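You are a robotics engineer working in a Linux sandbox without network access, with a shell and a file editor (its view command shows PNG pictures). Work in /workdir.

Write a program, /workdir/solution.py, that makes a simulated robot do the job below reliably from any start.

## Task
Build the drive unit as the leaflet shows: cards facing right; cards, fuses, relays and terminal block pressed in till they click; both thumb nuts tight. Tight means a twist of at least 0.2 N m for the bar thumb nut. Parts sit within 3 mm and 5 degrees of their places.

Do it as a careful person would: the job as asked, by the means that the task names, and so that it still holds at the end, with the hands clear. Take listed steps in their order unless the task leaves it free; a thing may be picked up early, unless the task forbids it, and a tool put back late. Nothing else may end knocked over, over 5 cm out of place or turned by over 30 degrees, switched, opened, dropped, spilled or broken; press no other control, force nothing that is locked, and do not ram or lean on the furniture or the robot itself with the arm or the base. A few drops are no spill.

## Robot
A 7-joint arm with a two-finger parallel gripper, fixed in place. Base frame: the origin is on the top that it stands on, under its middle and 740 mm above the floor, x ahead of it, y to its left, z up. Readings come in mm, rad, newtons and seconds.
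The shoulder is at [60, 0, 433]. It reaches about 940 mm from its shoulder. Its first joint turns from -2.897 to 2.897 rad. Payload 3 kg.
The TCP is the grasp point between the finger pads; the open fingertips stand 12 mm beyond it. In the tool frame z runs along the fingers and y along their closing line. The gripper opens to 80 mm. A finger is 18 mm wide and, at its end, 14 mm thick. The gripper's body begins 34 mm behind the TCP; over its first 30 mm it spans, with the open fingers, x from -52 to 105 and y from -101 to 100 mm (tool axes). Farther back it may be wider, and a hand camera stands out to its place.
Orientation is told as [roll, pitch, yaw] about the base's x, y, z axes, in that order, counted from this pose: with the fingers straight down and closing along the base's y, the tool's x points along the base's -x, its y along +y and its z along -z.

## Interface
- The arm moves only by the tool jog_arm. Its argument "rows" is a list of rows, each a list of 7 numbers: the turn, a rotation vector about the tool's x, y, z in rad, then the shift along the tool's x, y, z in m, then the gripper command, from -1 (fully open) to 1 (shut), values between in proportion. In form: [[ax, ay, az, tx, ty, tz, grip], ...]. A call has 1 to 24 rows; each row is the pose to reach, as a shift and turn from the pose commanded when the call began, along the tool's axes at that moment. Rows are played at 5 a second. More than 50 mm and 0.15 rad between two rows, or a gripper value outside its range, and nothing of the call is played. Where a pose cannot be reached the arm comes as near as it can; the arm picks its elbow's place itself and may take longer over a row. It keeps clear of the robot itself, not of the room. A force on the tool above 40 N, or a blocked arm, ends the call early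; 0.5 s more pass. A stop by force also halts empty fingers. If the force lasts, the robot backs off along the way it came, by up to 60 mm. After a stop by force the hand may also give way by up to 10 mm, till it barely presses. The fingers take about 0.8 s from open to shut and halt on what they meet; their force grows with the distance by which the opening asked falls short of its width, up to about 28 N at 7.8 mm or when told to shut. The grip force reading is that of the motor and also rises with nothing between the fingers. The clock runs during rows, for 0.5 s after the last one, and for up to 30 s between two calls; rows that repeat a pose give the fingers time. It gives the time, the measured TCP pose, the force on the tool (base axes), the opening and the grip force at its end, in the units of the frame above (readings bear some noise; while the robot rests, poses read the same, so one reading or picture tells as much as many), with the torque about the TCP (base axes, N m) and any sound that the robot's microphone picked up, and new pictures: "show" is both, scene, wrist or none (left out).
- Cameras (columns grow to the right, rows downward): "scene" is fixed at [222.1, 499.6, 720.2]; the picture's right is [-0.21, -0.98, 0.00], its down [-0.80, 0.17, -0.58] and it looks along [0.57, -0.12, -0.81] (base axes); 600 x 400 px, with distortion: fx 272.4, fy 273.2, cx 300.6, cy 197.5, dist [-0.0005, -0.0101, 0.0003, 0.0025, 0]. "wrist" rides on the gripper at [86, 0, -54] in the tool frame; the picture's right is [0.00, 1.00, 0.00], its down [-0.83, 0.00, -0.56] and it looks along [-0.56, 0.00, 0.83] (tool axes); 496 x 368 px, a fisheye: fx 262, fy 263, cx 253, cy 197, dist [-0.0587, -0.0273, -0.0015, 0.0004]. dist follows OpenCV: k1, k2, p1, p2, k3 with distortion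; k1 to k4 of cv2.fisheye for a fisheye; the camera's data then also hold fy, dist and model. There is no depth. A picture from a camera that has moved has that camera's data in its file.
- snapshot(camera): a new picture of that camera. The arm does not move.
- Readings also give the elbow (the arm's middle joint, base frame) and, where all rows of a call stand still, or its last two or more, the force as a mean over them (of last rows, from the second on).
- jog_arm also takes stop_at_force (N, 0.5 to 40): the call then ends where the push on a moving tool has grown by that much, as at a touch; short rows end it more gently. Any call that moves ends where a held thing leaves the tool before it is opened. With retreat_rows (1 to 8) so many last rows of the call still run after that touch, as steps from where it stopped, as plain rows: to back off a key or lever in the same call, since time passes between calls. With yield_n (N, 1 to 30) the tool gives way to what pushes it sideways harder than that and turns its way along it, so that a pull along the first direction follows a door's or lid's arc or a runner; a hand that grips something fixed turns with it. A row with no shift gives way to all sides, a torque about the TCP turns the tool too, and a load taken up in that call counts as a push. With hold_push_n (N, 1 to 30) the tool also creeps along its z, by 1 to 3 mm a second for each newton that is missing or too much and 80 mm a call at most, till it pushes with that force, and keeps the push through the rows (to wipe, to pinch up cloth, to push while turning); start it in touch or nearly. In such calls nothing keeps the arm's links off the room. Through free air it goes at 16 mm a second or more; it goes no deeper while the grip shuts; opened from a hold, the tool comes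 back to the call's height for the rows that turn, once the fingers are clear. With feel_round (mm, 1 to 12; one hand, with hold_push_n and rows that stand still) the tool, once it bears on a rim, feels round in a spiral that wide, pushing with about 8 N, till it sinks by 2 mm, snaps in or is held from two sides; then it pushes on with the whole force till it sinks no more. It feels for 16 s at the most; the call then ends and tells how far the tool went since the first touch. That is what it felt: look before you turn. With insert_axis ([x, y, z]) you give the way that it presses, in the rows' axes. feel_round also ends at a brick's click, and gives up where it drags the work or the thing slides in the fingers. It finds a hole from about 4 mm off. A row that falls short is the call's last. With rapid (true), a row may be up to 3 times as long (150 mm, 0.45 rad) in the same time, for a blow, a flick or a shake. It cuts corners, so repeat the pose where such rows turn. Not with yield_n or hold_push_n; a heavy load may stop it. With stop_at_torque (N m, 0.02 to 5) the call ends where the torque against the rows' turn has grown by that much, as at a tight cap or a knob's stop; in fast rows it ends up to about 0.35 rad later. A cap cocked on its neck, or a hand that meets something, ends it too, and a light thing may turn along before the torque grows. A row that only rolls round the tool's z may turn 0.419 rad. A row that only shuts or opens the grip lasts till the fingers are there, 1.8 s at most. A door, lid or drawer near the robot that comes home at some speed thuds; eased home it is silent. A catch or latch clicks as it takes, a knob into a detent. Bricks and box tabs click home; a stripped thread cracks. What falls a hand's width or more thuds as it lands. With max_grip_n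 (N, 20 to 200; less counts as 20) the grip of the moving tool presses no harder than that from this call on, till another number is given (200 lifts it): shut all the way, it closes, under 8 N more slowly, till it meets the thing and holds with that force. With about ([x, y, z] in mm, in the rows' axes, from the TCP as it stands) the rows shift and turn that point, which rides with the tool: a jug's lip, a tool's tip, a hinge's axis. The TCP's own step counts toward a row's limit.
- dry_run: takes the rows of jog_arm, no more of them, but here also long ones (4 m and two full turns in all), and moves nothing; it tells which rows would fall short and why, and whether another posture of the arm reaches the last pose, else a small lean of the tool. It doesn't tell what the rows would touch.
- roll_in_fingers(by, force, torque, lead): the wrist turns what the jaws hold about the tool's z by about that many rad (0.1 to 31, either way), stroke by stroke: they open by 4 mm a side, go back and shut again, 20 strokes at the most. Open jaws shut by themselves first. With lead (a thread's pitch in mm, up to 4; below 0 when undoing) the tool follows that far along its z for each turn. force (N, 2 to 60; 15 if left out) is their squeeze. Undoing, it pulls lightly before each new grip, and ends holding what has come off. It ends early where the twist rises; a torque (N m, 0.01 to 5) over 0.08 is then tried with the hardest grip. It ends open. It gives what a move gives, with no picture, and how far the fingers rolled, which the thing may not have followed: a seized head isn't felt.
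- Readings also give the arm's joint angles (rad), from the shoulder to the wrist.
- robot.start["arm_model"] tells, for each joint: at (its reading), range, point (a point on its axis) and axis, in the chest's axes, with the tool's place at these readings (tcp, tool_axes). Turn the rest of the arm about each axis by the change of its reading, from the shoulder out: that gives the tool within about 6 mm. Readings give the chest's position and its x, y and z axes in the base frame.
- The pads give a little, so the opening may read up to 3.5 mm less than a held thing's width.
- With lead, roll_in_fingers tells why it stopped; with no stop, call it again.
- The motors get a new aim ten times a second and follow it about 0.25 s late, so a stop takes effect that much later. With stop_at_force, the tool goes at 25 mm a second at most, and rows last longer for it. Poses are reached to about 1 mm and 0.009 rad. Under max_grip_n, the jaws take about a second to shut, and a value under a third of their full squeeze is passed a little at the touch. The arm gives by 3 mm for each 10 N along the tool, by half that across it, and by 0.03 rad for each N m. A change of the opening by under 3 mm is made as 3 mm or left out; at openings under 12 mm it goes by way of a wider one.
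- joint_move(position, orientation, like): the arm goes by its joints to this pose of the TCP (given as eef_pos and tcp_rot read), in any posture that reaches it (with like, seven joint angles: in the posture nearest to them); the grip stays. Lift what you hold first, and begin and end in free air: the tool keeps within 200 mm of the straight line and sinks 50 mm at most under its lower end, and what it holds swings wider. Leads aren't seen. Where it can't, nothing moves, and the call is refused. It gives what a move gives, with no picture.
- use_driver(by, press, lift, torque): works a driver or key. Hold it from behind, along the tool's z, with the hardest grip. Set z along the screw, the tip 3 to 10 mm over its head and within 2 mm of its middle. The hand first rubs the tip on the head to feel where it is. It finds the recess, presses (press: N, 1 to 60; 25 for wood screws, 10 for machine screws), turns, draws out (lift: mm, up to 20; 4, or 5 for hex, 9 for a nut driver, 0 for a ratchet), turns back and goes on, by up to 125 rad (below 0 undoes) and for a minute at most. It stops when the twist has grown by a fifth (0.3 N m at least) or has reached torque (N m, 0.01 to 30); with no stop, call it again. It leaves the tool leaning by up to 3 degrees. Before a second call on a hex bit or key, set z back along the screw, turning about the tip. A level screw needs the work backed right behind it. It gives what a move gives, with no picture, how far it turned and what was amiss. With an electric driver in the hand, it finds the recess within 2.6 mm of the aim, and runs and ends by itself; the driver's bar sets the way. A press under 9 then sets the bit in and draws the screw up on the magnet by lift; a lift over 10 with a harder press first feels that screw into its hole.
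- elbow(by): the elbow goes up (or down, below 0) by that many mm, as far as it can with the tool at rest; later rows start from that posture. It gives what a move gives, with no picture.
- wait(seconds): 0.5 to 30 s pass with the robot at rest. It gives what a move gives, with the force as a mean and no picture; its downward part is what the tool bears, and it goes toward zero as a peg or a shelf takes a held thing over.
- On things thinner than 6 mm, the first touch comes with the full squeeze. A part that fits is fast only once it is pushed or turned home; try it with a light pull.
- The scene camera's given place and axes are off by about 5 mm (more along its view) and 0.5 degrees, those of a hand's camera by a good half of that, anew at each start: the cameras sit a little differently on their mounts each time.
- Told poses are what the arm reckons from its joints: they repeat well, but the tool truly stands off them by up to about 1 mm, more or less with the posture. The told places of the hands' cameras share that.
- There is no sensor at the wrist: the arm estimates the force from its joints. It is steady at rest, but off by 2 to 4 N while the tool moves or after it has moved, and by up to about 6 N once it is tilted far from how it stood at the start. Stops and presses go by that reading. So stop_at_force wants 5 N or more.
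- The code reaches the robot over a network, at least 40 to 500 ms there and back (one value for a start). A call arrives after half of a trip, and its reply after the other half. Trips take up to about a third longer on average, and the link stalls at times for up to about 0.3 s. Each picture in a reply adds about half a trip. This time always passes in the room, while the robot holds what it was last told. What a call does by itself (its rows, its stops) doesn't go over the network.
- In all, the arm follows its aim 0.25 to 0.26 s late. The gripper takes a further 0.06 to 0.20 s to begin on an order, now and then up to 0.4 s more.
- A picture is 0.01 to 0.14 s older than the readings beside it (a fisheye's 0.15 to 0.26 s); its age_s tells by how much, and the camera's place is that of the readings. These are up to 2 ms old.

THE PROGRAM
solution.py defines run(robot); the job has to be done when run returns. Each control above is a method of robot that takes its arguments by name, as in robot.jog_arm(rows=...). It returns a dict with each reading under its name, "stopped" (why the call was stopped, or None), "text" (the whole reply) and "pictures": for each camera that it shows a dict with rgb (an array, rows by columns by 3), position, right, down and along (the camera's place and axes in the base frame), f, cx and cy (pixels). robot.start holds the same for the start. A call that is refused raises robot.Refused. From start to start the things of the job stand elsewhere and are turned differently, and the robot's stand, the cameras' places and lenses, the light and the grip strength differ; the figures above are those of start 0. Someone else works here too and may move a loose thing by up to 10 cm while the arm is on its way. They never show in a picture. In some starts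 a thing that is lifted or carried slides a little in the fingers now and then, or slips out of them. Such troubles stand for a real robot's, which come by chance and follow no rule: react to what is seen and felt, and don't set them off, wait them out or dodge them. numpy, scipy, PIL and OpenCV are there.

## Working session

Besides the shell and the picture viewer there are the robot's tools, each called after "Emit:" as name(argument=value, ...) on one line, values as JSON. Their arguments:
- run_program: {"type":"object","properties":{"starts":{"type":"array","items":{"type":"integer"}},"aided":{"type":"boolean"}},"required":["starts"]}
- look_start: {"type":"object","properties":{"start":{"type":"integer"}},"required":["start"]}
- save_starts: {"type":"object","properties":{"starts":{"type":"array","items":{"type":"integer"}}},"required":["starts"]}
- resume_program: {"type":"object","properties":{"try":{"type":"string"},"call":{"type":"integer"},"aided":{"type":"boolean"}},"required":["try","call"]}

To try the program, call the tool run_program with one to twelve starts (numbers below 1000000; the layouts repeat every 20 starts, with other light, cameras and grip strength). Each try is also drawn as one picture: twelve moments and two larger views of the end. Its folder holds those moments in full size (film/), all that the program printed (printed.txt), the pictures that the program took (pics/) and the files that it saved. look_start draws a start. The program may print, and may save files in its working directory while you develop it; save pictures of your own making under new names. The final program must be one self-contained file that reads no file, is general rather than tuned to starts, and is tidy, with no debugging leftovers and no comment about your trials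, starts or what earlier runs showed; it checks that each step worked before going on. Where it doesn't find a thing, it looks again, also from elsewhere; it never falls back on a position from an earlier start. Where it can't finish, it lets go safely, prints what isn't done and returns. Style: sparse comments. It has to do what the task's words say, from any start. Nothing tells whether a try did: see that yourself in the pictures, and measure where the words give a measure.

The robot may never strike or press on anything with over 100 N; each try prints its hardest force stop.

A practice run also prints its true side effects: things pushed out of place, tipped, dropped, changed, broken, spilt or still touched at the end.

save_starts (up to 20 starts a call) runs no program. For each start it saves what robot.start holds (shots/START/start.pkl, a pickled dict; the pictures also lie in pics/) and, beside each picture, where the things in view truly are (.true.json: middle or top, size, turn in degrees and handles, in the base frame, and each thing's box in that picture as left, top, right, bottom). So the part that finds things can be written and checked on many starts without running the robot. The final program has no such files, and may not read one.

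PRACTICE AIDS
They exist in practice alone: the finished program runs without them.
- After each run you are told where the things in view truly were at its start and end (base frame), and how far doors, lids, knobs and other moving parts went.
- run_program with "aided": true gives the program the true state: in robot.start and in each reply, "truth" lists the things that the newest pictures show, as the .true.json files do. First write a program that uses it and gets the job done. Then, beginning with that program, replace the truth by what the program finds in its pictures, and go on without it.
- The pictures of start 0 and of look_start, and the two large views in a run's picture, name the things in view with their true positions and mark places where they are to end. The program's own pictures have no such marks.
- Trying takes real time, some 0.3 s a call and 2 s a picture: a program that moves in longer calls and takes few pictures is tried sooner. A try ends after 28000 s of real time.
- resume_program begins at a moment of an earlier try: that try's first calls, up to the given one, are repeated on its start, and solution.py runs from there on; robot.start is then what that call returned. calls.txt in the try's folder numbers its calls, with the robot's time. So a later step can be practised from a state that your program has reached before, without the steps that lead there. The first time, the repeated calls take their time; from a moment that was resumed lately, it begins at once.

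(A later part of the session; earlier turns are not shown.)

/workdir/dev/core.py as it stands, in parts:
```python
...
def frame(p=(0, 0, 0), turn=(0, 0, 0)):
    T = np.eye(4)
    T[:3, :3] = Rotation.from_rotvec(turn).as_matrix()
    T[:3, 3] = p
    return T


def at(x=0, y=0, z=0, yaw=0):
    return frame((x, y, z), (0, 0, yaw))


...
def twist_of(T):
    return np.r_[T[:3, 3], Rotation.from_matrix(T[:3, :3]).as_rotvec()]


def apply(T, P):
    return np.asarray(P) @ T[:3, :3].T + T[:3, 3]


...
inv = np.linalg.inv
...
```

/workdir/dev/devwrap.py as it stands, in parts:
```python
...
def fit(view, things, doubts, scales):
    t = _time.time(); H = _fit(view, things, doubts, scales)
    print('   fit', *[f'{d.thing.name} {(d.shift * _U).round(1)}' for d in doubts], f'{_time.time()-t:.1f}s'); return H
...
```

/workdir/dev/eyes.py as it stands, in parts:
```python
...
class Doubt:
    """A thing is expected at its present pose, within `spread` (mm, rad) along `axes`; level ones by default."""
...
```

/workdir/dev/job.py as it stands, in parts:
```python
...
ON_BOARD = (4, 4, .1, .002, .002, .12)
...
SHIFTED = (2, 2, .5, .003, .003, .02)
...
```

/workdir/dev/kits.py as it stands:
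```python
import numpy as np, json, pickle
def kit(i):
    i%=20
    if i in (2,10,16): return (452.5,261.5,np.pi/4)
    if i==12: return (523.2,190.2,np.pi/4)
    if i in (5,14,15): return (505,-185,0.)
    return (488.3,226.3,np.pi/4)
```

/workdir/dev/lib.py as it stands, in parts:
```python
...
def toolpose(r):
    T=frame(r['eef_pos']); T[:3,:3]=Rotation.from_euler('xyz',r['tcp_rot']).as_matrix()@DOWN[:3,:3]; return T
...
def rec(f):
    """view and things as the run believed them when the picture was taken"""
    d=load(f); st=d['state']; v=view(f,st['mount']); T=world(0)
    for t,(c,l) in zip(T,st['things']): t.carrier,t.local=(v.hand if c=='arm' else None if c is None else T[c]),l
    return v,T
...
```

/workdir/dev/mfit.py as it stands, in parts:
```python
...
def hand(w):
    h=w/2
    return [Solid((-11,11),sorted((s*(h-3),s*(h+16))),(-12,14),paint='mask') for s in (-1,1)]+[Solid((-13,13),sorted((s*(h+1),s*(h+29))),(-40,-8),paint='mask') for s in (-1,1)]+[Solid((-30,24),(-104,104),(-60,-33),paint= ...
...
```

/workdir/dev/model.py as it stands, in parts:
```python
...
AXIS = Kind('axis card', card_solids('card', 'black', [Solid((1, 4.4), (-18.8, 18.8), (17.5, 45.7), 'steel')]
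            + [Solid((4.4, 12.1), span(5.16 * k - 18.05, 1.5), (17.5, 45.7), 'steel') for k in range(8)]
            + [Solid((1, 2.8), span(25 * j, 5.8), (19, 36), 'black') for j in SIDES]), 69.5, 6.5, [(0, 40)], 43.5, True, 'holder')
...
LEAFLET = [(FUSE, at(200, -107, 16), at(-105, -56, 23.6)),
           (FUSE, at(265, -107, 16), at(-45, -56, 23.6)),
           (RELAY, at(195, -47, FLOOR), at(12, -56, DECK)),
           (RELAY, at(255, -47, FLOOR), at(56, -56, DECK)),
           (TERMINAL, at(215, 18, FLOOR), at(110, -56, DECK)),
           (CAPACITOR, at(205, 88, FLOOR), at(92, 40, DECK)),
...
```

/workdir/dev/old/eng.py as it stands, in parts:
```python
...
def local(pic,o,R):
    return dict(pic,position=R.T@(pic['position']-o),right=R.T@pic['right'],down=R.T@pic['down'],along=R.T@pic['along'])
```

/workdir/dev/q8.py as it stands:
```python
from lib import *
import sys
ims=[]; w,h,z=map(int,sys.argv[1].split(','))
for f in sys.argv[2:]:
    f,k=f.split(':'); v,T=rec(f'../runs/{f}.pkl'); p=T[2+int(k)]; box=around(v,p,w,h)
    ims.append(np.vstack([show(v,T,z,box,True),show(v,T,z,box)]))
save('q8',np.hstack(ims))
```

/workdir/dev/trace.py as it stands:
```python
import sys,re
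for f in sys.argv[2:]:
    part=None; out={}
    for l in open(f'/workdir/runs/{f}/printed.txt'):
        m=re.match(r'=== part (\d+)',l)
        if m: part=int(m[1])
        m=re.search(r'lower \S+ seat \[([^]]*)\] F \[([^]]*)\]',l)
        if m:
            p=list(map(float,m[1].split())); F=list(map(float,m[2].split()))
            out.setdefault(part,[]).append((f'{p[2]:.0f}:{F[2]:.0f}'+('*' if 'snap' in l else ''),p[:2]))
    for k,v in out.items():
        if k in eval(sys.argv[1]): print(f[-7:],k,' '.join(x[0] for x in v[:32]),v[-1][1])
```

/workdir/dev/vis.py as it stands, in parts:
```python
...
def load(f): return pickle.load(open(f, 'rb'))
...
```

View /workdir/runs/018_start3/film.png

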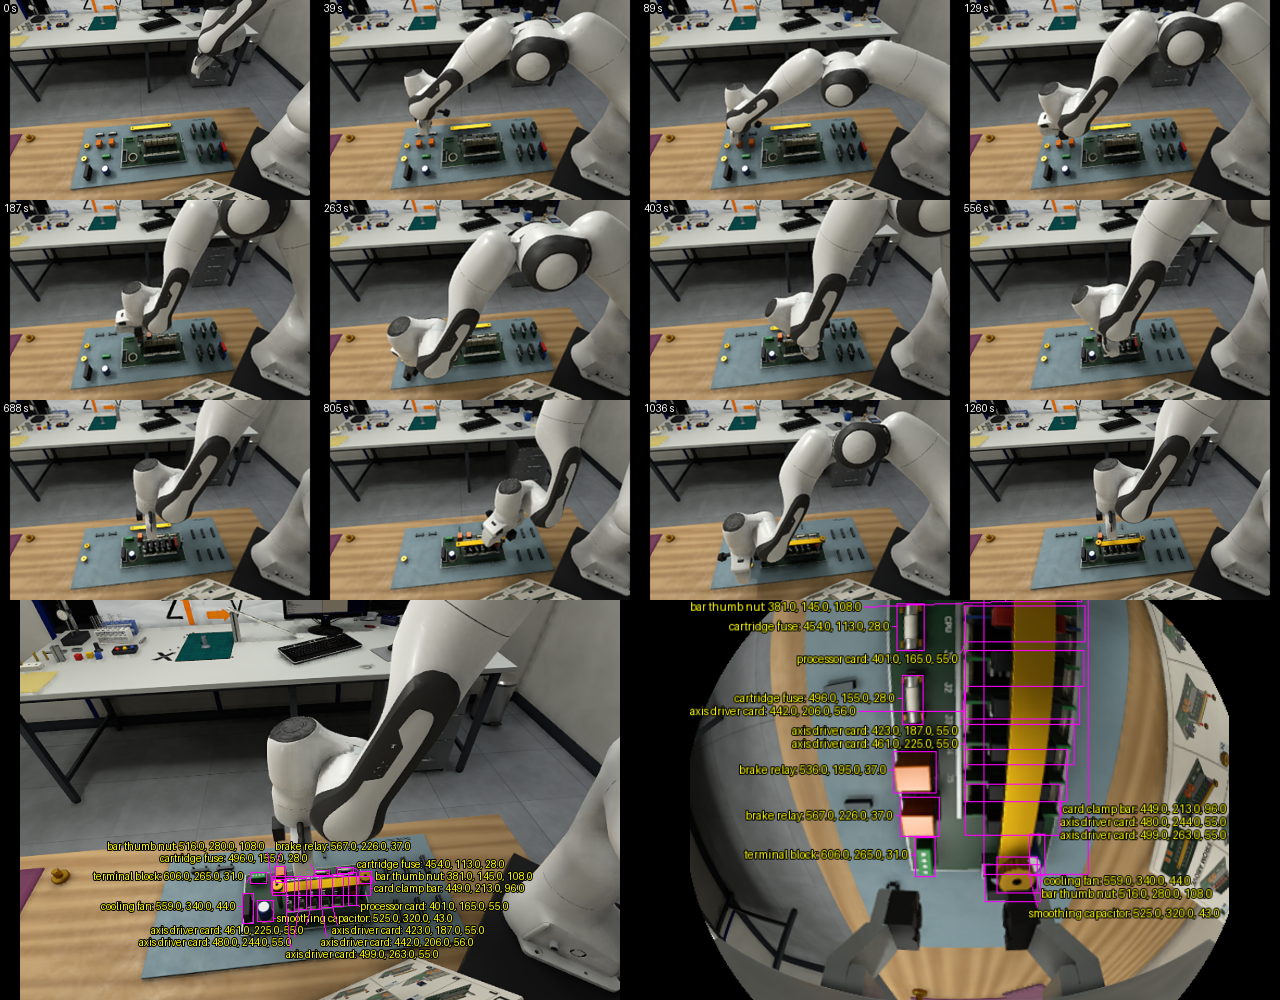

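```bash
cd /workdir/runs; sed -n '18,26p;44,140p' 018_start12/printed.txt | cut -c1-165 | grep -v "like fuse \[.* .* .* "
```

```text
=== part 0 fuse call 11 real 29s cpu 7s
12 31s fetch.choose_grasp 1 tcp [-99.7  -1.5 170.6] F [ 0.1 -1.   0.8] w 20.1 
13 dry every row is in reach 0.2s
   grasp (array([ 0.,  8., -0.]), array([-0. , -1.7, 16.9]), 10)
14 35s pick.go 16 tcp [ 200.1 -108.9   91.6] F [-0.6  1.6 -1. ] w 20.1 q [ 0.3  1.1  0.   1.2  0.1  0.9 -0.5] 
15 36s look.look 1 tcp [ 200.1 -108.9   91.9] F [-0.6  1.6 -0.9] w 20.1 
   fit fuse [-0.6  0.2 -0.  -0.   0.  -4. ] 0.1s
   like fuse [6]
16 38s hunt.go 9 tcp [ 139.7 -106.8  229.9] F [-0.2 -1.1  0.3] w 20.1 q [ 0.3  0.6 -0.   1.7  0.   0.8 -0.5] 
   fit fuse [-0.1 -0.6  0.   0.  -0.  -1.1] 0.2s
   like fuse [1]
fuse: it was not found
26 61s install.recover 1 tcp [140.5 -37.  229.8] F [-0.6 -1.4  0.5] w 20.1 
27 62s install.recover 1 tcp [140.5 -37.  229.7] F [-0.6 -1.4  0.5] w 26.4 
28 64s install.recover 4 tcp [140.9 -37.4 260.4] F [-0.4 -1.5 -1.2] w 26.4 
29 65s fetch.choose_grasp 1 tcp [140.  -37.1 260.2] F [ 0.1 -1.1  0.2] w 20.1 
30 dry every row is in reach 0.1s
   grasp (array([ 0.,  8., -0.]), array([-0. , -1.7, 16.9]), 10)
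31 67s pick.go 10 tcp [ 200.8 -109.2   93.1] F [ 0.8 -0.2  1.7] w 20.1 q [ 0.3  1.1  0.1  1.2  0.1  0.9 -0.5] 
32 68s look.look 1 tcp [ 200.4 -108.9   92.8] F [ 0.9 -1.3  0.6] w 20.1 
   fit fuse [-0.6  0.5 -0.  -0.  -0.  11.9] 0.1s
   like fuse [10]
33 70s fetch.pick 4 tcp [ 199.7 -108.3   54.8] F [-0.6 -1.1  2.1] w 20.1 
34 71s look.look 1 tcp [ 199.6 -108.3   55. ] F [-0.6 -1.1  2.1] w 20.1 
   fit fuse [-0.1  0.3 -0.  -0.  -0.  -0.9] 0.1s
   like fuse [39]
35 73s fetch.pick 3 tcp [ 199.3 -107.9   32.7] F [0.1 0.3 0.9] w 20.1 
36 74s fetch.pick 1 tcp [ 199.2 -107.9   32.7] F [-0.   1.1  1.5] w 8.7 
37 75s fetch.pick 3 seat [304.  -50.3  11.9  -4.2  -0.1  11.1] F [-0.6 -2.2 -0. ] w 8.7 
38 79s align.go 15 seat [ 0.7  1.4 35.8  3.8 -3.1  0.1] F [-0.8 -0.3  0.7] w 8.7 q [ 0.   0.6  0.1  2.5  0.2  0.2 -0.8] 
39 80s insert.align 2 seat [-0.3  0.4 18.9 -6.2  1.9  1.2] F [0.1 0.7 2. ] w 8.7 
40 81s look.look 1 seat [-0.5  0.4 18.7 -6.2  1.9  1.2] F [0.1 0.8 1.9] w 8.7 
   fit chassis [ 0.4  0.7  0.5  0.6 -3.1  3.2] fuse [ 0.1 -0.7  0.4 -0.   0.4 -0.3] 0.2s
   fit chassis [ 0.1  0.   0.2 -1.  -2.4 -0.2] fuse [-0.  -0.7  0.8 -0.  13.6  4.6] 0.4s
41 82s insert.align 1 seat [ 0.5 -0.2  8.5  3.2 -3.1 -6.3] F [-1.  -0.9  2.7] w 8.7 
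42 83s look.look 1 seat [ 0.6 -0.2  8.5  3.2 -3.1 -6.3] F [-0.5 -0.8  1.9] w 8.7 
   fit chassis [-0.1 -0.2  0.  -0.6 -0.8 -1.3] fuse [ 0.  -1.2  0.1 -0.  -0.3  0.8] 0.4s
   fit chassis [-0.1  0.1 -0.1 -0.7  1.8  1.2] fuse [ 0.1 -0.9  0.1  0.  -3.3  6.8] 0.2s
43 85s insert.align 1 seat [ 0.7 -0.6  7.5  1.5 -8.8 -4.1] F [0.  1.  0.4] w 8.7 
44 86s insert.align 1 seat [-0.6 -0.   7.4  1.5 -8.8 -4.1] F [ 1.2 -0.2 -0. ] w 8.7 
45 86s insert.align 1 seat [ 0.7 -0.5  8.2  4.6 -0.9  4.9] F [ 1.1 -1.2  0.1] w 8.7 
46 87s insert.align 1 seat [ 0.4 -0.6  8.1  4.6 -0.9  4.9] F [ 1.1 -1.2  0.1] w 8.7 
47 88s insert.align 1 seat [-0.8  0.   7.9  4.6 -0.9  4.9] F [ 0.1 -1.2 -0.1] w 8.7 
48 89s insert.lower 1 seat [-0.3 -0.   6.1 -3.4  3.2 -4. ] F [ 0.9 -0.7  1.5] w 8.7 
49 90s insert.lower 1 seat [-0.3 -0.6  4.9 -3.4  1.2 -2. ] F [-2.6 -3.3  3.6] w 8.7 
50 90s insert.lower 1 seat [-0.3 -0.6  4.6  3.5 -7.9  0.9] F [-4.1 -0.4 10.2] w 8.7 
51 91s insert.lower 1 seat [-0.2 -0.7  4.5  1.5 -8.9  0.9] F [-5.  -0.8 13.3] w 8.7 
52 92s insert.lower 1 seat [-0.5 -0.7  3.6  1.5 -8.9  0.9] F [-4.   0.2 15.4] w 8.7 
53 93s insert.lower 1 seat [-0.4 -0.6  0.6  1.6 -5.9  2.9] F [-2.1  1.5 11.3] w 8.7 
54 93s insert.lower 1 seat [-0.3 -0.7 -0.2  1.6 -3.9  2.9] F [-1.6  1.4 12.8] w 8.7 
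55 94s insert.lower 1 seat [-0.4 -0.7 -0.2  1.6 -1.9  2.9] F [-2.4  1.9 16. ] w 8.7 
56 95s insert.lower 1 seat [-0.3 -0.7 -1.4  1.6 -1.9  0.9] F [-3.2  1.2 17.4] w 8.7 heard: snap
57 96s insert.lower 1 seat [-0.2 -0.7 -1.4  1.6  0.1  0.9] F [-0.2 -2.2  3.3] w 8.7 
58 97s insert.let_go 1 seat [-0.3 -0.6 -1.4  1.6  1.1  2.9] F [0.5 0.3 1.2] w 15.8 
59 99s insert.let_go 3 tcp [-105.3  -56.    62.4] F [ 0.2 -0.5 -1.1] w 15.8 
60 100s look.look 1 tcp [-105.2  -56.2   62.5] F [ 0.3 -0.4 -1.1] w 15.8 
   fit fuse [ -0.5  -0.4  -0.2   0.  -28.8 -25.8] 0.1s
   like fuse [18]
61 102s withdraw.go 10 tcp [  0.1 -21.  190.6] F [ 2.1 -2.  -0.2] w 15.8 q [ 0.4  0.3 -0.   2.4  0.   0.4 -0.5] 
=== part 1 fuse call 61 real 114s cpu 19s
62 103s fetch.choose_grasp 1 tcp [ -0.  -21.1 190.5] F [ 2.  -1.9 -0.3] w 19.8 
63 dry every row is in reach 0.2s
   grasp (array([ -0.,   8., -10.]), array([-2.1, -1.6, 16.7]), 10)
64 107s pick.go 15 tcp [ 263.  -111.1   89.2] F [-1.3  0.   0.4] w 19.8 q [ 0.3  1.2  0.1  1.   0.1  0.8 -0.5] 
65 108s look.look 1 tcp [ 263.  -111.1   89.6] F [-0.8  0.3  1. ] w 19.8 
   fit fuse [-0.5  0.5 -0.  -0.  -0.   9.8] 0.1s
   like fuse [24]
66 110s fetch.pick 4 tcp [ 261.9 -109.1   53.3] F [-1.  -1.8  1.2] w 19.8 
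67 111s look.look 1 tcp [ 261.8 -109.    52.9] F [-1.2 -1.9  1.3] w 19.8 
   fit fuse [ 0.4  0.3  0.  -0.   0.3 -1.5] 0.1s
   like fuse [48]
68 112s fetch.pick 3 tcp [ 262.2 -109.7   31.2] F [-0.5 -1.8  1.4] w 19.8 
69 114s fetch.pick 1 tcp [ 262.1 -109.4   31. ] F [-1.2 -0.6  2.7] w 8.4 
70 115s fetch.pick 3 seat [309.6 -52.2  10.7   4.4   4.7   5.9] F [ 1.6 -1.4  0.1] w 8.4 
71 119s align.go 16 seat [ 0.6  1.3 35.6  1.4  1.7 -1.6] F [-0.7 -0.   1.2] w 8.4 q [-0.1  0.6  0.3  2.4  0.3  0.1 -0.9] 
72 120s insert.align 2 seat [-0.  -1.1 18.2  1.3 -0.3 -1.6] F [-1.1  0.4  0.7] w 8.4 
73 121s look.look 1 seat [-0.1 -0.9 18.4  0.4  1.8 -1.8] F [-1.1  0.4  0.7] w 8.4 
   fit chassis [-0.5 -0.2 -0.1  4.2  3.  -1.6] fuse [ 0.   0.1  0.1 -0.  -1.9  0.4] 0.2s
   fit chassis [ 0.1 -0.  -0.3 -2.   0.8 -0.2] fuse [-0.  -0.5  0.7 -0.  -3.   2.7] 0.6s
74 123s insert.align 1 seat [-0.5  0.5  8.2 -9.6 -1.8  1.4] F [ 0.5 -0.5 -1.6] w 8.4 
75 123s look.look 1 seat [-0.5  0.6  8.2 -9.6 -1.8  1.4] F [ 0.6 -0.8 -1.2] w 8.4 
   fit chassis [-0.1  0.2  0.3  4.  -0.3  0.8] fuse [ 0.  -0.2  0.1 -0.  -4.3 -0.2] 0.1s
   fit chassis [ 0.1 -0.1 -0.2 -3.  -0.6 -0.8] fuse [  0.2  -0.5   0.2  -0.  -18.9   6. ] 0.4s
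76 125s insert.align 1 seat [ 0.4 -0.2  7.4 -7.5 -9.8  5.3] F [-0.1 -1.2  0.7] w 8.4 
77 126s insert.lower 1 seat [-0.5  0.3  5.9 -7.5 -9.8  5.3] F [-0.8 -0.4  2.1] w 8.4 
78 127s insert.lower 1 seat [ 0.6 -0.3  5.2  5.4 -6.2 -2.6] F [-2.2 -0.4  4.3] w 8.4 
79 127s insert.lower 1 seat [ 0.4 -0.5  4.7  5.3 -8.2 -2.6] F [-3.7  0.4  6.9] w 8.4 
80 128s insert.lower 1 seat [  0.1  -0.6   4.    3.3 -10.1   0.1] F [-5.2  1.1 10.1] w 8.4 
81 129s insert.lower 1 seat [-0.  -0.2  3.2 -1.4 -2.9  4.3] F [-4.9  0.4 13.5] w 8.7 
82 130s insert.lower 1 seat [-0.  -0.2  2.8 -1.4 -2.9  4.3] F [-6.8  0.9 15.7] w 8.7 
83 131s insert.lower 1 seat [ 0.1 -0.3  1.8 -1.4 -3.9  5.3] F [-7.   1.3 17.1] w 8.7 
84 131s insert.lower 1 seat [ 0.1 -0.4  0.4 -1.4 -2.9  6.3] F [-6.9  2.7 19.7] w 8.7 
85 132s insert.lower 1 seat [ 0.1 -0.4  0.4 -3.4 -2.9  6. ] F [-7.7  3.4 23.3] w 8.7 
86 133s insert.lower 1 seat [ 0.1 -0.5  0.3 -3.3 -0.9  6. ] F [-9.2  4.9 28.5] w 8.7 
87 134s insert.lower 1 seat [ 0.2 -0.2 -0.1 -3.3 -1.9  8. ] F [-9.1  4.9 30.6] w 8.7 
88 134s insert.lower 1 seat [ 0.6 -0.2 -1.4 -3.3 -1.9  8. ] F [-9.   5.4 30.5] w 8.7 
89 135s insert.lower 1 seat [ 0.7 -0.1 -1.6 -2.3 -1.9  8.1] F [-9.6  7.4 34.1] w 8.7 
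90 136s insert.lower 1 seat [ 0.7 -0.1 -1.6 -3.4 -2.9  6. ] F [-0.6  0.9  8.8] w 8.7 
fuse: it did not go home
91 137s install.recover 1 seat [ 0.7 -0.1 -1.6 -3.4 -2.9  6. ] F [-1.   1.2  9.5] w 8.7 
92 139s install.recover 3 seat [ 0.7 -0.  25.6 -0.3  2.   1.4] F [ 0.5 -0.5 -1.1] w 8.7 
93 140s align.go 3 seat [-0.5  0.2 34.8  3.4 -6.1  0.1] F [-0.4 -0.4  1.5] w 8.7 q [-0.1  0.6  0.3  2.4  0.3  0.1 -0.9] 
```

```bash
cd /workdir/dev; export OMP_NUM_THREADS=1 OPENBLAS_NUM_THREADS=1; python trace.py "[0,1]" 018_start3 018_start4 018_start10 018_start15 018_start12 016_start0 016_start2 016_start5 | cut -c1-200; for s in 3 4 10 15 12 14; do grep -E "like fuse \[ *-?[0-9]+\]|=== part [012] |grasp \(" ../runs/018_start$s/printed.txt | head -14 | cut -c1-70 | tr '\n' ' ' | sed 's/like fuse//g;s/array//g;s/  */ /g'; echo; done; ls ../runs/018_start14/v* | head
```

```text
_start3 0 6:1 4:3 4:6 3:9 2:12 -1:10* -1:12 -1:16 -1:7 [0.3, -0.2]
_start3 1 5:2 4:4 3:6 2:9 1:11 -1:10* -2:12 -1:18 -1:5 [0.5, -0.2]
_start4 0 6:3 4:1 3:4 2:5 1:8 -1:9* -1:13 -1:4 [0.0, -0.8]
_start4 1 6:1 4:1 3:2 3:7 2:12 0:8* -1:10 -2:16 -2:5 [0.4, -0.1]
start10 0 6:-1 5:2 5:7 2:5 1:7 -1:10* -1:13 -1:3 [-0.5, -0.5]
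start10 1 6:1 4:3 4:6 2:10 2:11 -0:10* -1:11 -2:14 -2:6 [0.6, -0.3]
start15 0 6:1 4:4 4:7 3:10 2:12 -0:10* -1:13 -1:17 -1:7 [0.2, -0.3]
start15 1 6:2 5:2 4:7 3:10 3:13 -0:10* -1:15 -1:7 [0.5, -0.2]
start12 0 6:2 5:4 5:10 4:13 4:15 1:11 -0:13 -0:16 -1:17* -1:3 [-0.2, -0.7]
start12 1 6:2 5:4 5:7 4:10 3:14 3:16 2:17 0:20 0:23 0:28 -0:31 -1:30 -2:34 -2:9 6:2 3:2 2:3 1:4 -1:5 -2:6 -2:13 -2:16 -3:19 -4:21 -4:24 -4:28 -4:31 -4:36 -4:12 6:2 4:2 2:2 [0.7, 0.2]
_start0 0 6:2 5:1 3:4 3:8 2:12 -1:10* -1:12 -1:15 -1:7 [0.1, -0.6]
_start0 1 5:-0 4:1 3:5 3:9 2:10 -0:9* -1:12 -1:4 [0.2, -0.1]
_start2 0 6:1 5:2 4:5 3:8 1:9 -0:10* -0:15 -0:5 [0.5, -0.3]
_start2 1 6:2 4:5 3:6 3:10 1:9 -1:12* -1:15 -1:4 [0.4, -0.2]
_start5 0 6:0 5:3 5:11 5:13 4:17 -1:10* -1:14 -1:1 [-0.3, -0.6]
_start5 1 6:0 4:-0 3:4 2:7 2:10 -0:8* -0:13 -0:5 [0.9, -0.6]
=== part 0 fuse call 11 real 32s cpu 7s grasp (([ 0., 8., -0.]), ([-0. , -1.7, 16.9]), 10) [21] [31] [26] === part 1 fuse call 39 real 82s cpu 9s grasp (([ -0., 8., -10.]), ([-2.1, -1.6, 16.7]), 10) [29] [45] [44] === part 2 relay call 71 real 138s cpu 11s grasp (([90., 0., 0.]), ([-0., -0., 30.]), 22) grasp (([90., 0., 0.]), ([-0., -0., 36.]), 22) grasp (([-0., 0., 0.]), ([-0., 0., 24.]), 14) 
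=== part 0 fuse call 11 real 33s cpu 7s grasp (([ 0., 8., -0.]), ([-0. , -1.7, 16.9]), 10) [15] [30] [17] === part 1 fuse call 42 real 87s cpu 9s grasp (([ -0., 8., -10.]), ([-2.1, -1.6, 16.7]), 10) [25] [47] [34] === part 2 relay call 70 real 139s cpu 11s grasp (([90., 0., 0.]), ([-0., -0., 30.]), 22) grasp (([90., 0., 0.]), ([-0., -0., 36.]), 22) grasp (([-0., 0., 0.]), ([-0., 0., 24.]), 14) 
=== part 0 fuse call 11 real 32s cpu 7s grasp (([ 0., 8., -0.]), ([-0. , -1.7, 16.9]), 10) [12] [32] [24] === part 1 fuse call 38 real 80s cpu 10s grasp (([ 0., 8., -0.]), ([-0. , -1.5, 15.4]), 10) [15] [28] [26] === part 2 relay call 67 real 131s cpu 12s grasp (([90., 0., 0.]), ([-0., -0., 30.]), 22) grasp (([90., 0., 0.]), ([-0., -0., 36.]), 22) grasp (([-0., 0., 0.]), ([-0., 0., 24.]), 14) 
=== part 0 fuse call 11 real 32s cpu 7s grasp (([ 0., 8., -0.]), ([-0. , -1.7, 16.9]), 10) [24] [34] [29] === part 1 fuse call 40 real 80s cpu 9s grasp (([ -0., 8., -10.]), ([-2.1, -1.6, 16.7]), 10) [28] [47] [43] === part 2 relay call 69 real 131s cpu 12s grasp (([90., 0., 0.]), ([-0., -0., 30.]), 22) grasp (([90., 0., 0.]), ([-0., -0., 36.]), 22) grasp (([-0., 0., 0.]), ([-0., 0., 24.]), 14) 
=== part 0 fuse call 11 real 29s cpu 7s grasp (([ 0., 8., -0.]), ([-0. , -1.7, 16.9]), 10) [6] [7] [8] [6] [5] [1] grasp (([ 0., 8., -0.]), ([-0. , -1.7, 16.9]), 10) [10] [39] [18] === part 1 fuse call 61 real 114s cpu 19s grasp (([ -0., 8., -10.]), ([-2.1, -1.6, 16.7]), 10) 
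=== part 0 fuse call 11 real 28s cpu 7s grasp (([ 0., 8., -0.]), ([-0. , -1.7, 16.9]), 10) [6] [4] [5] [6] [4] [13] grasp (([ 0., 8., -0.]), ([-0. , -1.7, 16.9]), 10) grasp (([ 0., 8., -0.]), ([-0. , -1.7, 16.9]), 10) grasp (([ 0., 8., -0.]), ([-0. , -1.7, 16.9]), 10) grasp (([ 0., 8., -0.]), ([-0. , -1.7, 16.9]), 10) 
../runs/018_start14/v0003.pkl
../runs/018_start14/v0005.pkl
../runs/018_start14/v0007.pkl
../runs/018_start14/v0009.pkl
../runs/018_start14/v0011.pkl
../runs/018_start14/v0015.pkl
../runs/018_start14/v0017.pkl
../runs/018_start14/v0019.pkl
../runs/018_start14/v0021.pkl
../runs/018_start14/v0023.pkl
```

```bash
cd /workdir/dev; export OMP_NUM_THREADS=1 OPENBLAS_NUM_THREADS=1; python q8.py 40,40,4 018_start14/v0015:0 018_start12/v0015:0 018_start12/v0067:1 018_start12/v0073:1 018_start12/v0075:1
```

```text
(no output)
```

View /workdir/pics/q8.png

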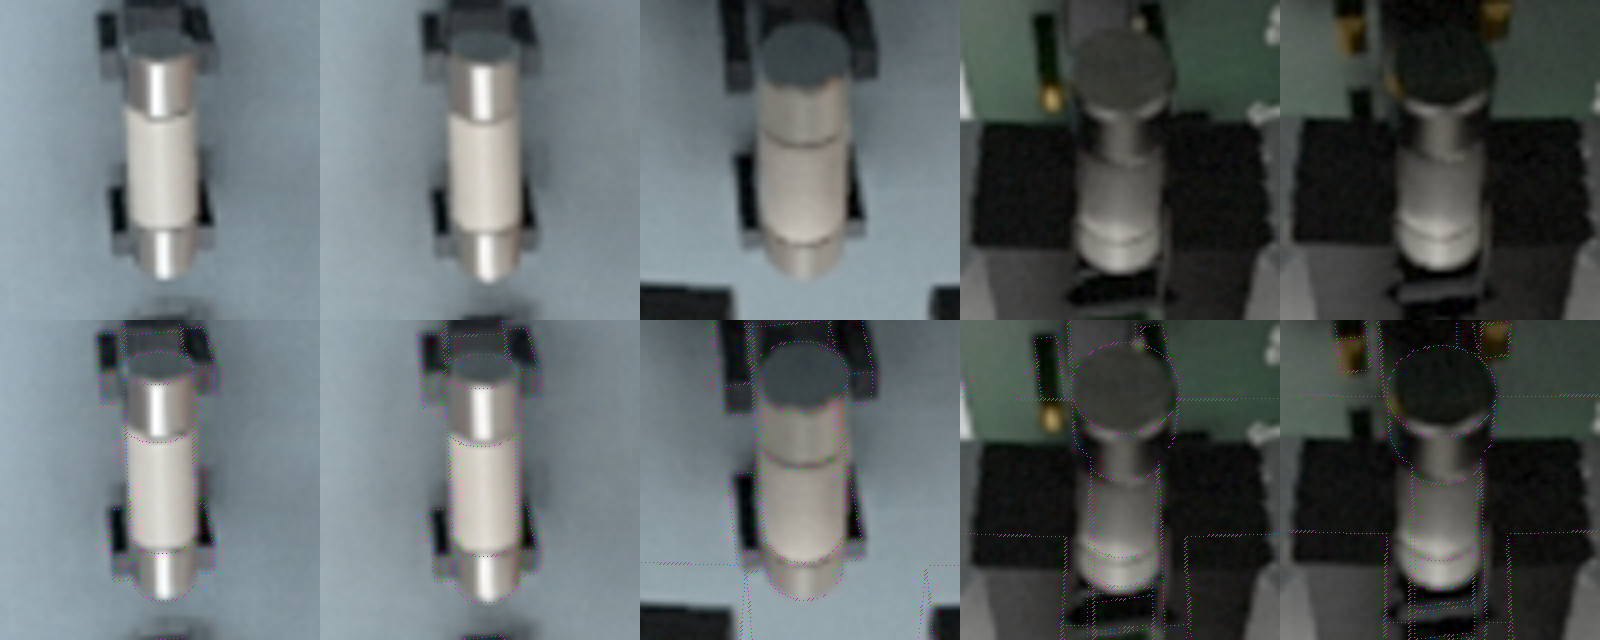

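```bash
cd /workdir/dev; export OMP_NUM_THREADS=1 OPENBLAS_NUM_THREADS=1; cat > q11.py <<'E'
from lib import *
import sys,glob
run=sys.argv[1]; k=int(sys.argv[2]); lo,hi=map(int,sys.argv[3].split('-'))
for f in sorted(glob.glob(f'../runs/{run}/v*.pkl')):
    n=int(f[-8:-4])
    if not lo<=n<=hi: continue
    d=load(f); v,T=rec(f); p=T[2+k]; c=apply(p.pose,(p.hull.min(0)+p.hull.max(0))/2)
    tr=[t for t in d['r'].get('truth',[]) if 'centre' in t]
    t=min(tr,key=lambda t:np.linalg.norm(t['centre']-c))
    K=inv(T[1].pose)
    print(n,d['who'][-2],t['name'],'true',apply(K,t['centre']),'believed',apply(K,c),{a:b for a,b in t.items() if a not in('name','centre','box','boxes')})
E
python q11.py 018_start12 1 64-190 | cut -c1-220; sed -n '141,200p' ../runs/018_start12/printed.txt | grep -E "like|fit" | cut -c1-120;  python q8.py 40,40,4 018_start12/v0075:1 018_start12/v0095:1 018_start12/v0097:1 018_start12/v0166:1
```

```text
65 pick cartridge fuse true [ 265.14 -106.54   18.87] believed [ 264.47 -108.45   19.04] {'size': [38.0, 10.0, 10.0], 'yaw': 45.0, 'tilt': 0, 'foot_top_z': [16.0, 26.0]}
67 pick cartridge fuse true [ 265.14 -106.54   18.87] believed [ 263.94 -107.93   19.04] {'size': [38.0, 10.0, 10.0], 'yaw': 45.0, 'tilt': 0, 'foot_top_z': [16.0, 26.0]}
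73 align cartridge fuse true [-42.94 -56.59  47.45] believed [-45.14 -56.92  47.03] {'size': [38.0, 10.0, 10.0], 'yaw': 45.0, 'tilt': 2, 'foot_top_z': [42.0, 53.0]}
75 align cartridge fuse true [-44.08 -54.95  35.76] believed [-45.55 -55.4   36.78] {'size': [38.0, 10.0, 10.0], 'yaw': 45.0, 'tilt': 2, 'foot_top_z': [31.0, 42.0]}
95 align cartridge fuse true [-44.02 -56.39  51.68] believed [-44.59 -56.37  47.79] {'size': [38.0, 10.0, 10.0], 'yaw': 43.0, 'tilt': 9, 'foot_top_z': [43.0, 60.0]}
97 align cartridge fuse true [-44.19 -54.92  39.51] believed [-44.89 -55.29  36.67] {'size': [38.0, 10.0, 10.0], 'yaw': 43.0, 'tilt': 10, 'foot_top_z': [32.0, 48.0]}
119 align cartridge fuse true [-45.4  -56.13  52.8 ] believed [-45.56 -56.51  47.7 ] {'size': [38.0, 10.0, 10.0], 'yaw': 44.0, 'tilt': 6, 'foot_top_z': [46.0, 60.0]}
121 align cartridge fuse true [-44.2  -56.08  38.78] believed [-44.91 -56.12  36.96] {'size': [38.0, 10.0, 10.0], 'yaw': 44.0, 'tilt': 6, 'foot_top_z': [32.0, 46.0]}
143 align cartridge fuse true [-44.74 -55.4   50.57] believed [-45.05 -55.83  47.78] {'size': [38.0, 10.0, 10.0], 'yaw': 45.0, 'tilt': 6, 'foot_top_z': [44.0, 58.0]}
145 align cartridge fuse true [-44.83 -55.5   37.64] believed [-45.13 -55.64  36.41] {'size': [38.0, 10.0, 10.0], 'yaw': 44.0, 'tilt': 6, 'foot_top_z': [31.0, 45.0]}
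164 align cartridge fuse true [-44.91 -55.23  49.76] believed [-45.25 -56.08  47.25] {'size': [38.0, 10.0, 10.0], 'yaw': 44.0, 'tilt': 6, 'foot_top_z': [43.0, 57.0]}
166 align cartridge fuse true [-43.65 -55.28  37.89] believed [-44.88 -55.79  37.12] {'size': [38.0, 10.0, 10.0], 'yaw': 44.0, 'tilt': 6, 'foot_top_z': [31.0, 45.0]}
   fit chassis [-0.1 -0.   0.4  2.8  0.9  0.7] fuse [ 0.   0.1  0.2  0.   0.3 -0.2] 0.2s
   like fuse [ 7 22 20  9  0  2  5  6  4  4  7  9 10]
   fit chassis [ 0.2 -0.1 -0.3 -3.5  0.2 -0.4] fuse [ 0.2 -0.3  1.1  0.  -2.9  2.1] 0.8s
   fit chassis [-0.3  0.  -0.   4.9  0.4  1.3] fuse [ 0.  -0.6 -0.7 -0.  -1.5  0.7] 0.3s
   like fuse [ 5  8 14  7  5  7  9  0 -2  1  0  3  6]
   fit chassis [ 0.2 -0.2 -0.1 -3.8 -1.2 -1.1] fuse [ 0.  -0.3 -0.8 -0.  -0.1  0.7] 0.5s
   fit chassis [-0.  -0.1  0.1  1.8  0.9  0.3] fuse [ 0.  -0.9  0.4 -0.   0.1  0.4] 0.2s
   like fuse [ 3 14  7  0 -3 -4 -3 -3 -7 -7  0  5  4]
   fit chassis [ 0.2 -0.  -0.2 -3.   0.1 -0.2] fuse [-0.2  0.4  1.   0.   3.8  2. ] 0.9s
   fit chassis [-0.2  0.2  0.5  5.6 -0.3  0.9] fuse [ 0.   0.1 -0.2  0.   0.   0.1] 0.2s
   like fuse [ 1  9 22 12  6  9 -3 -9 -3 -3 -2  3  8]
   fit chassis [ 0.2 -0.2 -0.2 -5.2 -1.2 -1.4] fuse [ 0.1  0.3 -0.2  0.  -1.4  0.1] 0.7s
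```

View /workdir/pics/q8.png

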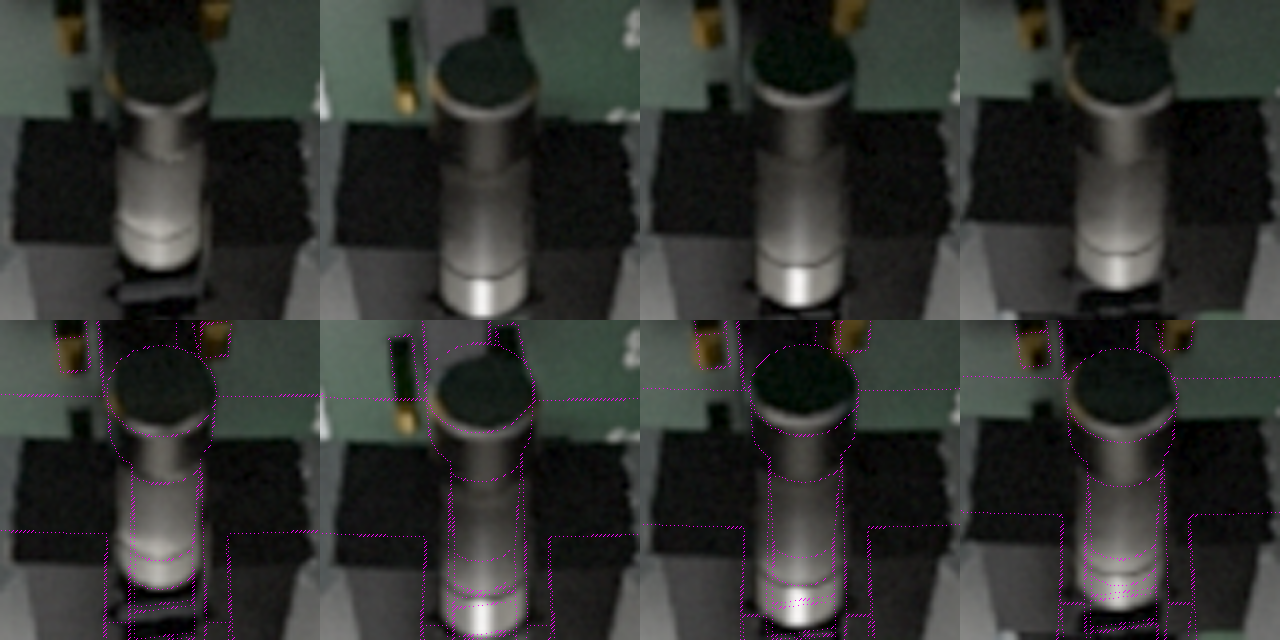

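```bash
cd /workdir/dev; export OMP_NUM_THREADS=1 OPENBLAS_NUM_THREADS=1; cat > q12.py <<'E'
"""errors of the last align look of the first attempt: (true part - true seat) - (believed part - believed seat)"""
from lib import *
import sys,glob,re
def states(run):
    f=open(f'../runs/{run}/states.pkl','rb'); S={}
    with contextlib.suppress(EOFError):
        while True: s=pickle.load(f); S[s['n']]=s
    return S
if __name__=='__main__':
  E={}
  for run in sys.argv[1:]:
    S=states(run); x,y,a=kit(int(run.split('start')[1])%20); K=at(x,y,0,a); last={}
    for f in sorted(glob.glob(f'../runs/{run}/v*.pkl')):
        d=load(f); n=int(f[-8:-4])
        if d['who'][-3:-1]!=['insert','align'] or n+1 not in S: continue
        st=S[n+1]; k=[i for i,(c,l) in enumerate(st['things']) if c=='arm'][0]-2
        if k in last and n>last[k][0]+8: continue
        kind,home,seat=LEAFLET[k]; hull=np.vstack([s.hull for s in kind.solids]); mid=(hull.min(0)+hull.max(0))/2
        if kind is AXIS: mid[0]=3.15
        c=apply(toolpose(d['r'])@st['things'][k+2][1],mid); B=st['things'][1][1]
        if st['things'][1][0] is not None: B=st['things'][0][1]@B
        tr=[t for t in d['r'].get('truth',[]) if 'centre' in t]
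        t=min(tr,key=lambda t:np.linalg.norm(t['centre']-c))
        last[k]=(n,apply(inv(K),t['centre'])-apply(inv(B),c))
    for k,(n,e) in last.items(): E.setdefault(k,[]).append(e)
  for k,e in sorted(E.items()):
    e=np.array(e); print(k,LEAFLET[k][0].name[:6],'mean',e.mean(0).round(1),'sd',e.std(0).round(1),'x',e[:,0].round(1),'y',e[:,1].round(1))
E
python q12.py 016_start{0,2,5,12} 018_start{3,4,10,15,12} | cut -c1-200
```

```text
0 fuse mean [0.8 0.6 0.1] sd [0.5 0.3 0.3] x [0.4 0.5 1.  1.5 0.6 0.3 1.4 0.  1.4] y [0.5 0.8 0.  0.5 0.8 1.  0.9 0.6 0.5]
1 fuse mean [0.3 0.4 0.2] sd [0.8 0.4 0.5] x [ 0.5 -0.6 -0.6  2.  -0.2 -0.1  0.2  0.   1.3] y [ 0.1  0.2  0.8  0.7  1.   0.5  0.6 -0.4  0.3]
2 relay mean [ 0.3 -0.3 -0.3] sd [0.3 0.3 0.4] x [ 0.6  0.   0.1 -0.1 -0.   0.7  0.5] y [ 0.1 -0.5 -0.1 -0.1 -0.7  0.2 -0.7]
3 relay mean [-0.1 -0.3 -0.6] sd [0.4 0.4 2.4] x [ 0.1 -0.1 -0.3 -0.7  0.   0.7 -0.5] y [-0.6 -1.   0.3 -0.1 -0.5  0.2 -0.1]
4 termin mean [-0.1  0.4  0.3] sd [0.4 0.5 0.2] x [ 0.1 -0.3  0.4 -0.5 -0.4  0.5 -0.7] y [ 0.8  0.1 -0.2  1.   0.6  0.8 -0.3]
5 capaci mean [-0.2 -0.  -0.1] sd [0.5 0.5 0.5] x [-0.3 -0.2  0.4  0.1 -1.   0.2 -0.6] y [ 0.7  0.2 -0.1 -0.2 -1.1  0.3 -0.2]
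6 fan mean [-0.2 -0.   0.3] sd [0.4 0.5 0.2] x [-0.3 -0.  -0.1  0.5 -0.4 -0.5 -0.8] y [ 0.8 -0.3 -0.4  0.3 -0.3  0.3 -0.6]
7 proces mean [-0.1  0.6 -0. ] sd [0.7 0.5 0.9] x [-0.3  1.6 -0.4 -0.  -0.4 -0.3 -0.9] y [ 0.7  0.  -0.2  1.3  0.9  1.1  0.1]
8 axis c mean [-0.1  0.7  0.5] sd [0.3 1.  0.5] x [-0.7 -0.   0.1  0.  -0.5 -0.3  0.4] y [ 1.1 -0.2 -0.6  2.1  1.5  1.6 -0.3]
9 axis c mean [ 0.3 -0.   0.1] sd [0.5 0.4 1.2] x [ 0.2  1.6 -0.1 -0.  -0.1  0.3  0.3] y [ 0.1 -0.2 -0.1  0.3  0.6 -0.5 -0.3]
10 axis c mean [ 0.5  0.2 -0.1] sd [0.2 0.5 0.7] x [0.3 0.7 0.2 0.6 0.9 0.4 0.3] y [ 0.4 -0.2 -0.6  0.7  0.5  0.8 -0.1]
11 axis c mean [0.4 0.  0.6] sd [0.2 0.3 0.2] x [ 0.5  0.2 -0.   0.4  0.4  0.5  0.6] y [ 0.3 -0.4  0.1  0.3  0.2 -0.1 -0.4]
12 axis c mean [ 0.2 -0.1  0.5] sd [0.4 0.3 0.5] x [-0.4  0.6  0.4  0.7 -0.4  0.4  0.4] y [ 0.2 -0.  -0.7  0.2  0.2  0.  -0.6]
13 clamp  mean [ 0.5 -0.1 -0.1] sd [0.4 0.4 0.3] x [-0.   0.8  0.8  0.8  0.   0.9  0.2] y [-0.4  0.1 -0.2  0.2  0.1  0.3 -0.9]
14 thumb  mean [ 0.5 -0.3  0.6] sd [0.8 0.7 0.3] x [ 1.   0.9 -1.   1.   0.8  1.1 -0.3] y [-1.2 -1.  -0.3 -0.5  0.8  0.4 -0.1]
15 thumb  mean [-0.5 -0.4  0.9] sd [0.2 0.4 0.3] x [-0.7 -0.5 -0.7 -0.2] y [-0.6  0.2 -0.4 -0.8]
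```

```bash
cd /workdir/dev; export OMP_NUM_THREADS=1 OPENBLAS_NUM_THREADS=1; cat > q13.py <<'E'
"""replay pick + align fits with variants"""
from lib import *
from q12 import states
import sys,glob,re
def put(T,st,hand):
    for t,(c,l) in zip(T,st['things']): t.carrier,t.local=(hand if c=='arm' else None if c is None else T[c]),l
def episodes(run,ks):
    S=states(run); out={}; picks=[]
    for f in sorted(glob.glob(f'../runs/{run}/v*.pkl')):
        d=load(f); n=int(f[-8:-4]); w=d['who']
        if w[-2]=='pick': picks.append(f)
        if w[-3:-1]==['insert','align']:
            k=[i for i,(c,l) in enumerate(d['state']['things']) if c=='arm'][0]-2
            if k in ks and (k not in out or n<out[k][2]+9):
                e=out.setdefault(k,[picks[-1],[],n]); e[1].append(f); e[2]=n
    return S,out
def replay(run,k,S,ep,var):
    x,y,a=kit(int(run.split('start')[1])%20); K=at(x,y,0,a)
    v,T=rec(ep[0]); n=int(ep[0][-8:-4]); p=T[2+k]
    old=S[n+1]['things']; oldpose=old[0][1]@old[2+k][1]
    if var.get('board'):
        fit(v,T,[Doubt(p,ON_BOARD),Doubt(T[0],var['board'])],(2,1)); new=p.pose
    else: new=oldpose
    delta=inv(oldpose)@new; errs=[]
    for i,f in enumerate(ep[1]):
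        d=load(f); v,T2=rec(f); q=T2[2+k]
        if i==0:
            tw=twist_of(q.local@delta@inv(q.local)); sh=q.local[:3,:3]@delta[:3,3]; q.local=frame(sh*(1,0,1))@q.local
            doubt=Doubt(q,var.get('hand',(.3,1.2,.6,.01,.008,.01)),v.hand.pose); exp,info=doubt.expected,doubt.information
        else:
            q.local=loc; doubt=Doubt(q,np.ones(6)); doubt.expected,doubt.information=exp,info
        fit(v,T2,[Doubt(T2[1],var.get('ch',SHIFTED)),doubt],(2,) if i else (4,2)); fit(v,T2,[Doubt(T2[1],var.get('ch',SHIFTED)),doubt],(1,)); loc=q.local
        c=apply(q.pose,(q.hull.min(0)+q.hull.max(0))/2); t=min([t for t in d['r']['truth'] if 'centre' in t],key=lambda t:np.linalg.norm(t['centre']-c))
        errs.append(apply(inv(K),t['centre'])-apply(inv(T2[1].pose),c))
    return np.r_[np.mean(errs,0),delta[:3,3]]
if __name__=='__main__':
    runs=[f'016_start{i}' for i in (0,2,5,12)]+[f'018_start{i}' for i in (3,4,10,15,12)]
    EP={r:episodes(r,(0,1)) for r in runs}
    for var in eval(sys.argv[1]):
        e=np.array([replay(r,k,S,ep,var) for r,(S,o) in EP.items() for k,ep in o.items()])
        print(var,'mean',e.mean(0).round(2),'sd',e.std(0).round(2),'\n  x',e[:,0].round(1),flush=True)
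E
(python q13.py "[{},{'board':(1.5,1.5,1.5,.004,.004,.01)}]" > /tmp/a.txt &  python q13.py "[{'hand':(1,1.2,.6,.01,.03,.01)},{'hand':(1,1.2,1,.01,.008,.01)}]" > /tmp/b.txt; wait); cat /tmp/a.txt /tmp/b.txt
```

```text
{} mean [ 0.62  0.53  0.02  0.   -0.    0.  ] sd [0.74 0.28 0.33 0.   0.   0.  ] 
  x [ 0.5  0.6  0.5 -0.6  1.2 -0.6  1.5  1.9  0.5 -0.   0.4  0.1  1.4  0.5  0.2 -0.1  1.5  1.7]
{'board': (1.5, 1.5, 1.5, 0.004, 0.004, 0.01)} mean [ 0.71  0.52 -0.   -0.09  0.02  0.07] sd [0.57 0.27 0.28 0.39 0.14 0.33] 
  x [ 0.2  0.5  0.6 -0.   0.8 -0.1  1.   2.   0.7  0.5  0.3  0.9  1.1  0.2  0.6  0.4  1.4  1.8]
{'hand': (1, 1.2, 0.6, 0.01, 0.03, 0.01)} mean [ 0.4   0.46  0.17  0.   -0.    0.  ] sd [0.79 0.25 0.39 0.   0.   0.  ] 
  x [ 0.5  0.6  0.6 -0.8  1.  -1.   1.5  1.5  0.4 -0.4  0.1 -0.5  1.1  0.3  0.3 -0.6  1.5  1.2]
{'hand': (1, 1.2, 1, 0.01, 0.008, 0.01)} mean [ 0.65  0.54 -0.05  0.   -0.    0.  ] sd [0.78 0.25 0.33 0.   0.   0.  ] 
  x [ 0.8  0.9  0.5 -0.9  1.2 -0.6  1.4  1.7  0.3 -0.2  0.4  0.   1.1  1.   0.2  0.3  1.4  2.2]
```

```bash
cd /workdir/dev; export OMP_NUM_THREADS=1 OPENBLAS_NUM_THREADS=1; cat kits.py; cat > q14.py <<'E'
from lib import *
import json,glob
for i in range(20):
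    f=glob.glob(f'../shots/{i}/pics/*scene*true.json')
    if not f: continue
    J=json.load(open(f[0])); J=J if isinstance(J,list) else J.get('things',J)
    x,y,a=kit(i); K=at(x,y,0,a); e=[]
    for kind,home,seat in LEAFLET:
        if kind.rest=='holder': continue
        c=apply(K@home,np.zeros(3)); t=min([t for t in J if 'centre' in t],key=lambda t:np.linalg.norm((t['centre']-c)[:2])); e.append((t['centre']-c)[:2])
    print(i,np.round((x,y,np.degrees(a)),2),np.mean(e,0),np.std(e,0))
E
python q14.py
```

```text
import numpy as np, json, pickle
def kit(i):
    i%=20
    if i in (2,10,16): return (452.5,261.5,np.pi/4)
    if i==12: return (523.2,190.2,np.pi/4)
    if i in (5,14,15): return (505,-185,0.)
    return (488.3,226.3,np.pi/4)
0 [488.3 226.3  45. ] [-0.33  0.13] [0.25 0.27]
1 [488.3 226.3  45. ] [-0.33  0.13] [0.25 0.27]
2 [452.5 261.5  45. ] [0.17 0.03] [0.31 0.24]
3 [488.3 226.3  45. ] [-0.33  0.13] [0.25 0.27]
4 [488.3 226.3  45. ] [-0.33 -0.07] [0.25 0.29]
5 [ 505. -185.    0.] [0. 0.] [0. 0.]
6 [488.3 226.3  45. ] [-0.33  0.13] [0.25 0.27]
7 [488.3 226.3  45. ] [-0.33  0.13] [0.25 0.27]
8 [488.3 226.3  45. ] [-0.33 -0.07] [0.25 0.29]
9 [488.3 226.3  45. ] [-0.33  0.13] [0.25 0.27]
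10 [452.5 261.5  45. ] [-0.03  0.23] [0.35 0.32]
11 [488.3 226.3  45. ] [-5.33  3.63] [15.01 10.45]
12 [523.2 190.2  45. ] [-0.03  0.73] [0.25 0.31]
13 [488.3 226.3  45. ] [-0.33  0.13] [0.25 0.27]
14 [ 505. -185.    0.] [0. 0.] [0. 0.]
15 [ 505. -185.    0.] [0. 0.] [0. 0.]
16 [452.5 261.5  45. ] [0.17 0.03] [0.31 0.24]
17 [488.3 226.3  45. ] [-0.33 -0.07] [0.25 0.29]
18 [488.3 226.3  45. ] [-0.33  0.13] [0.25 0.27]
19 [488.3 226.3  45. ] [-0.33  0.13] [0.25 0.27]
```

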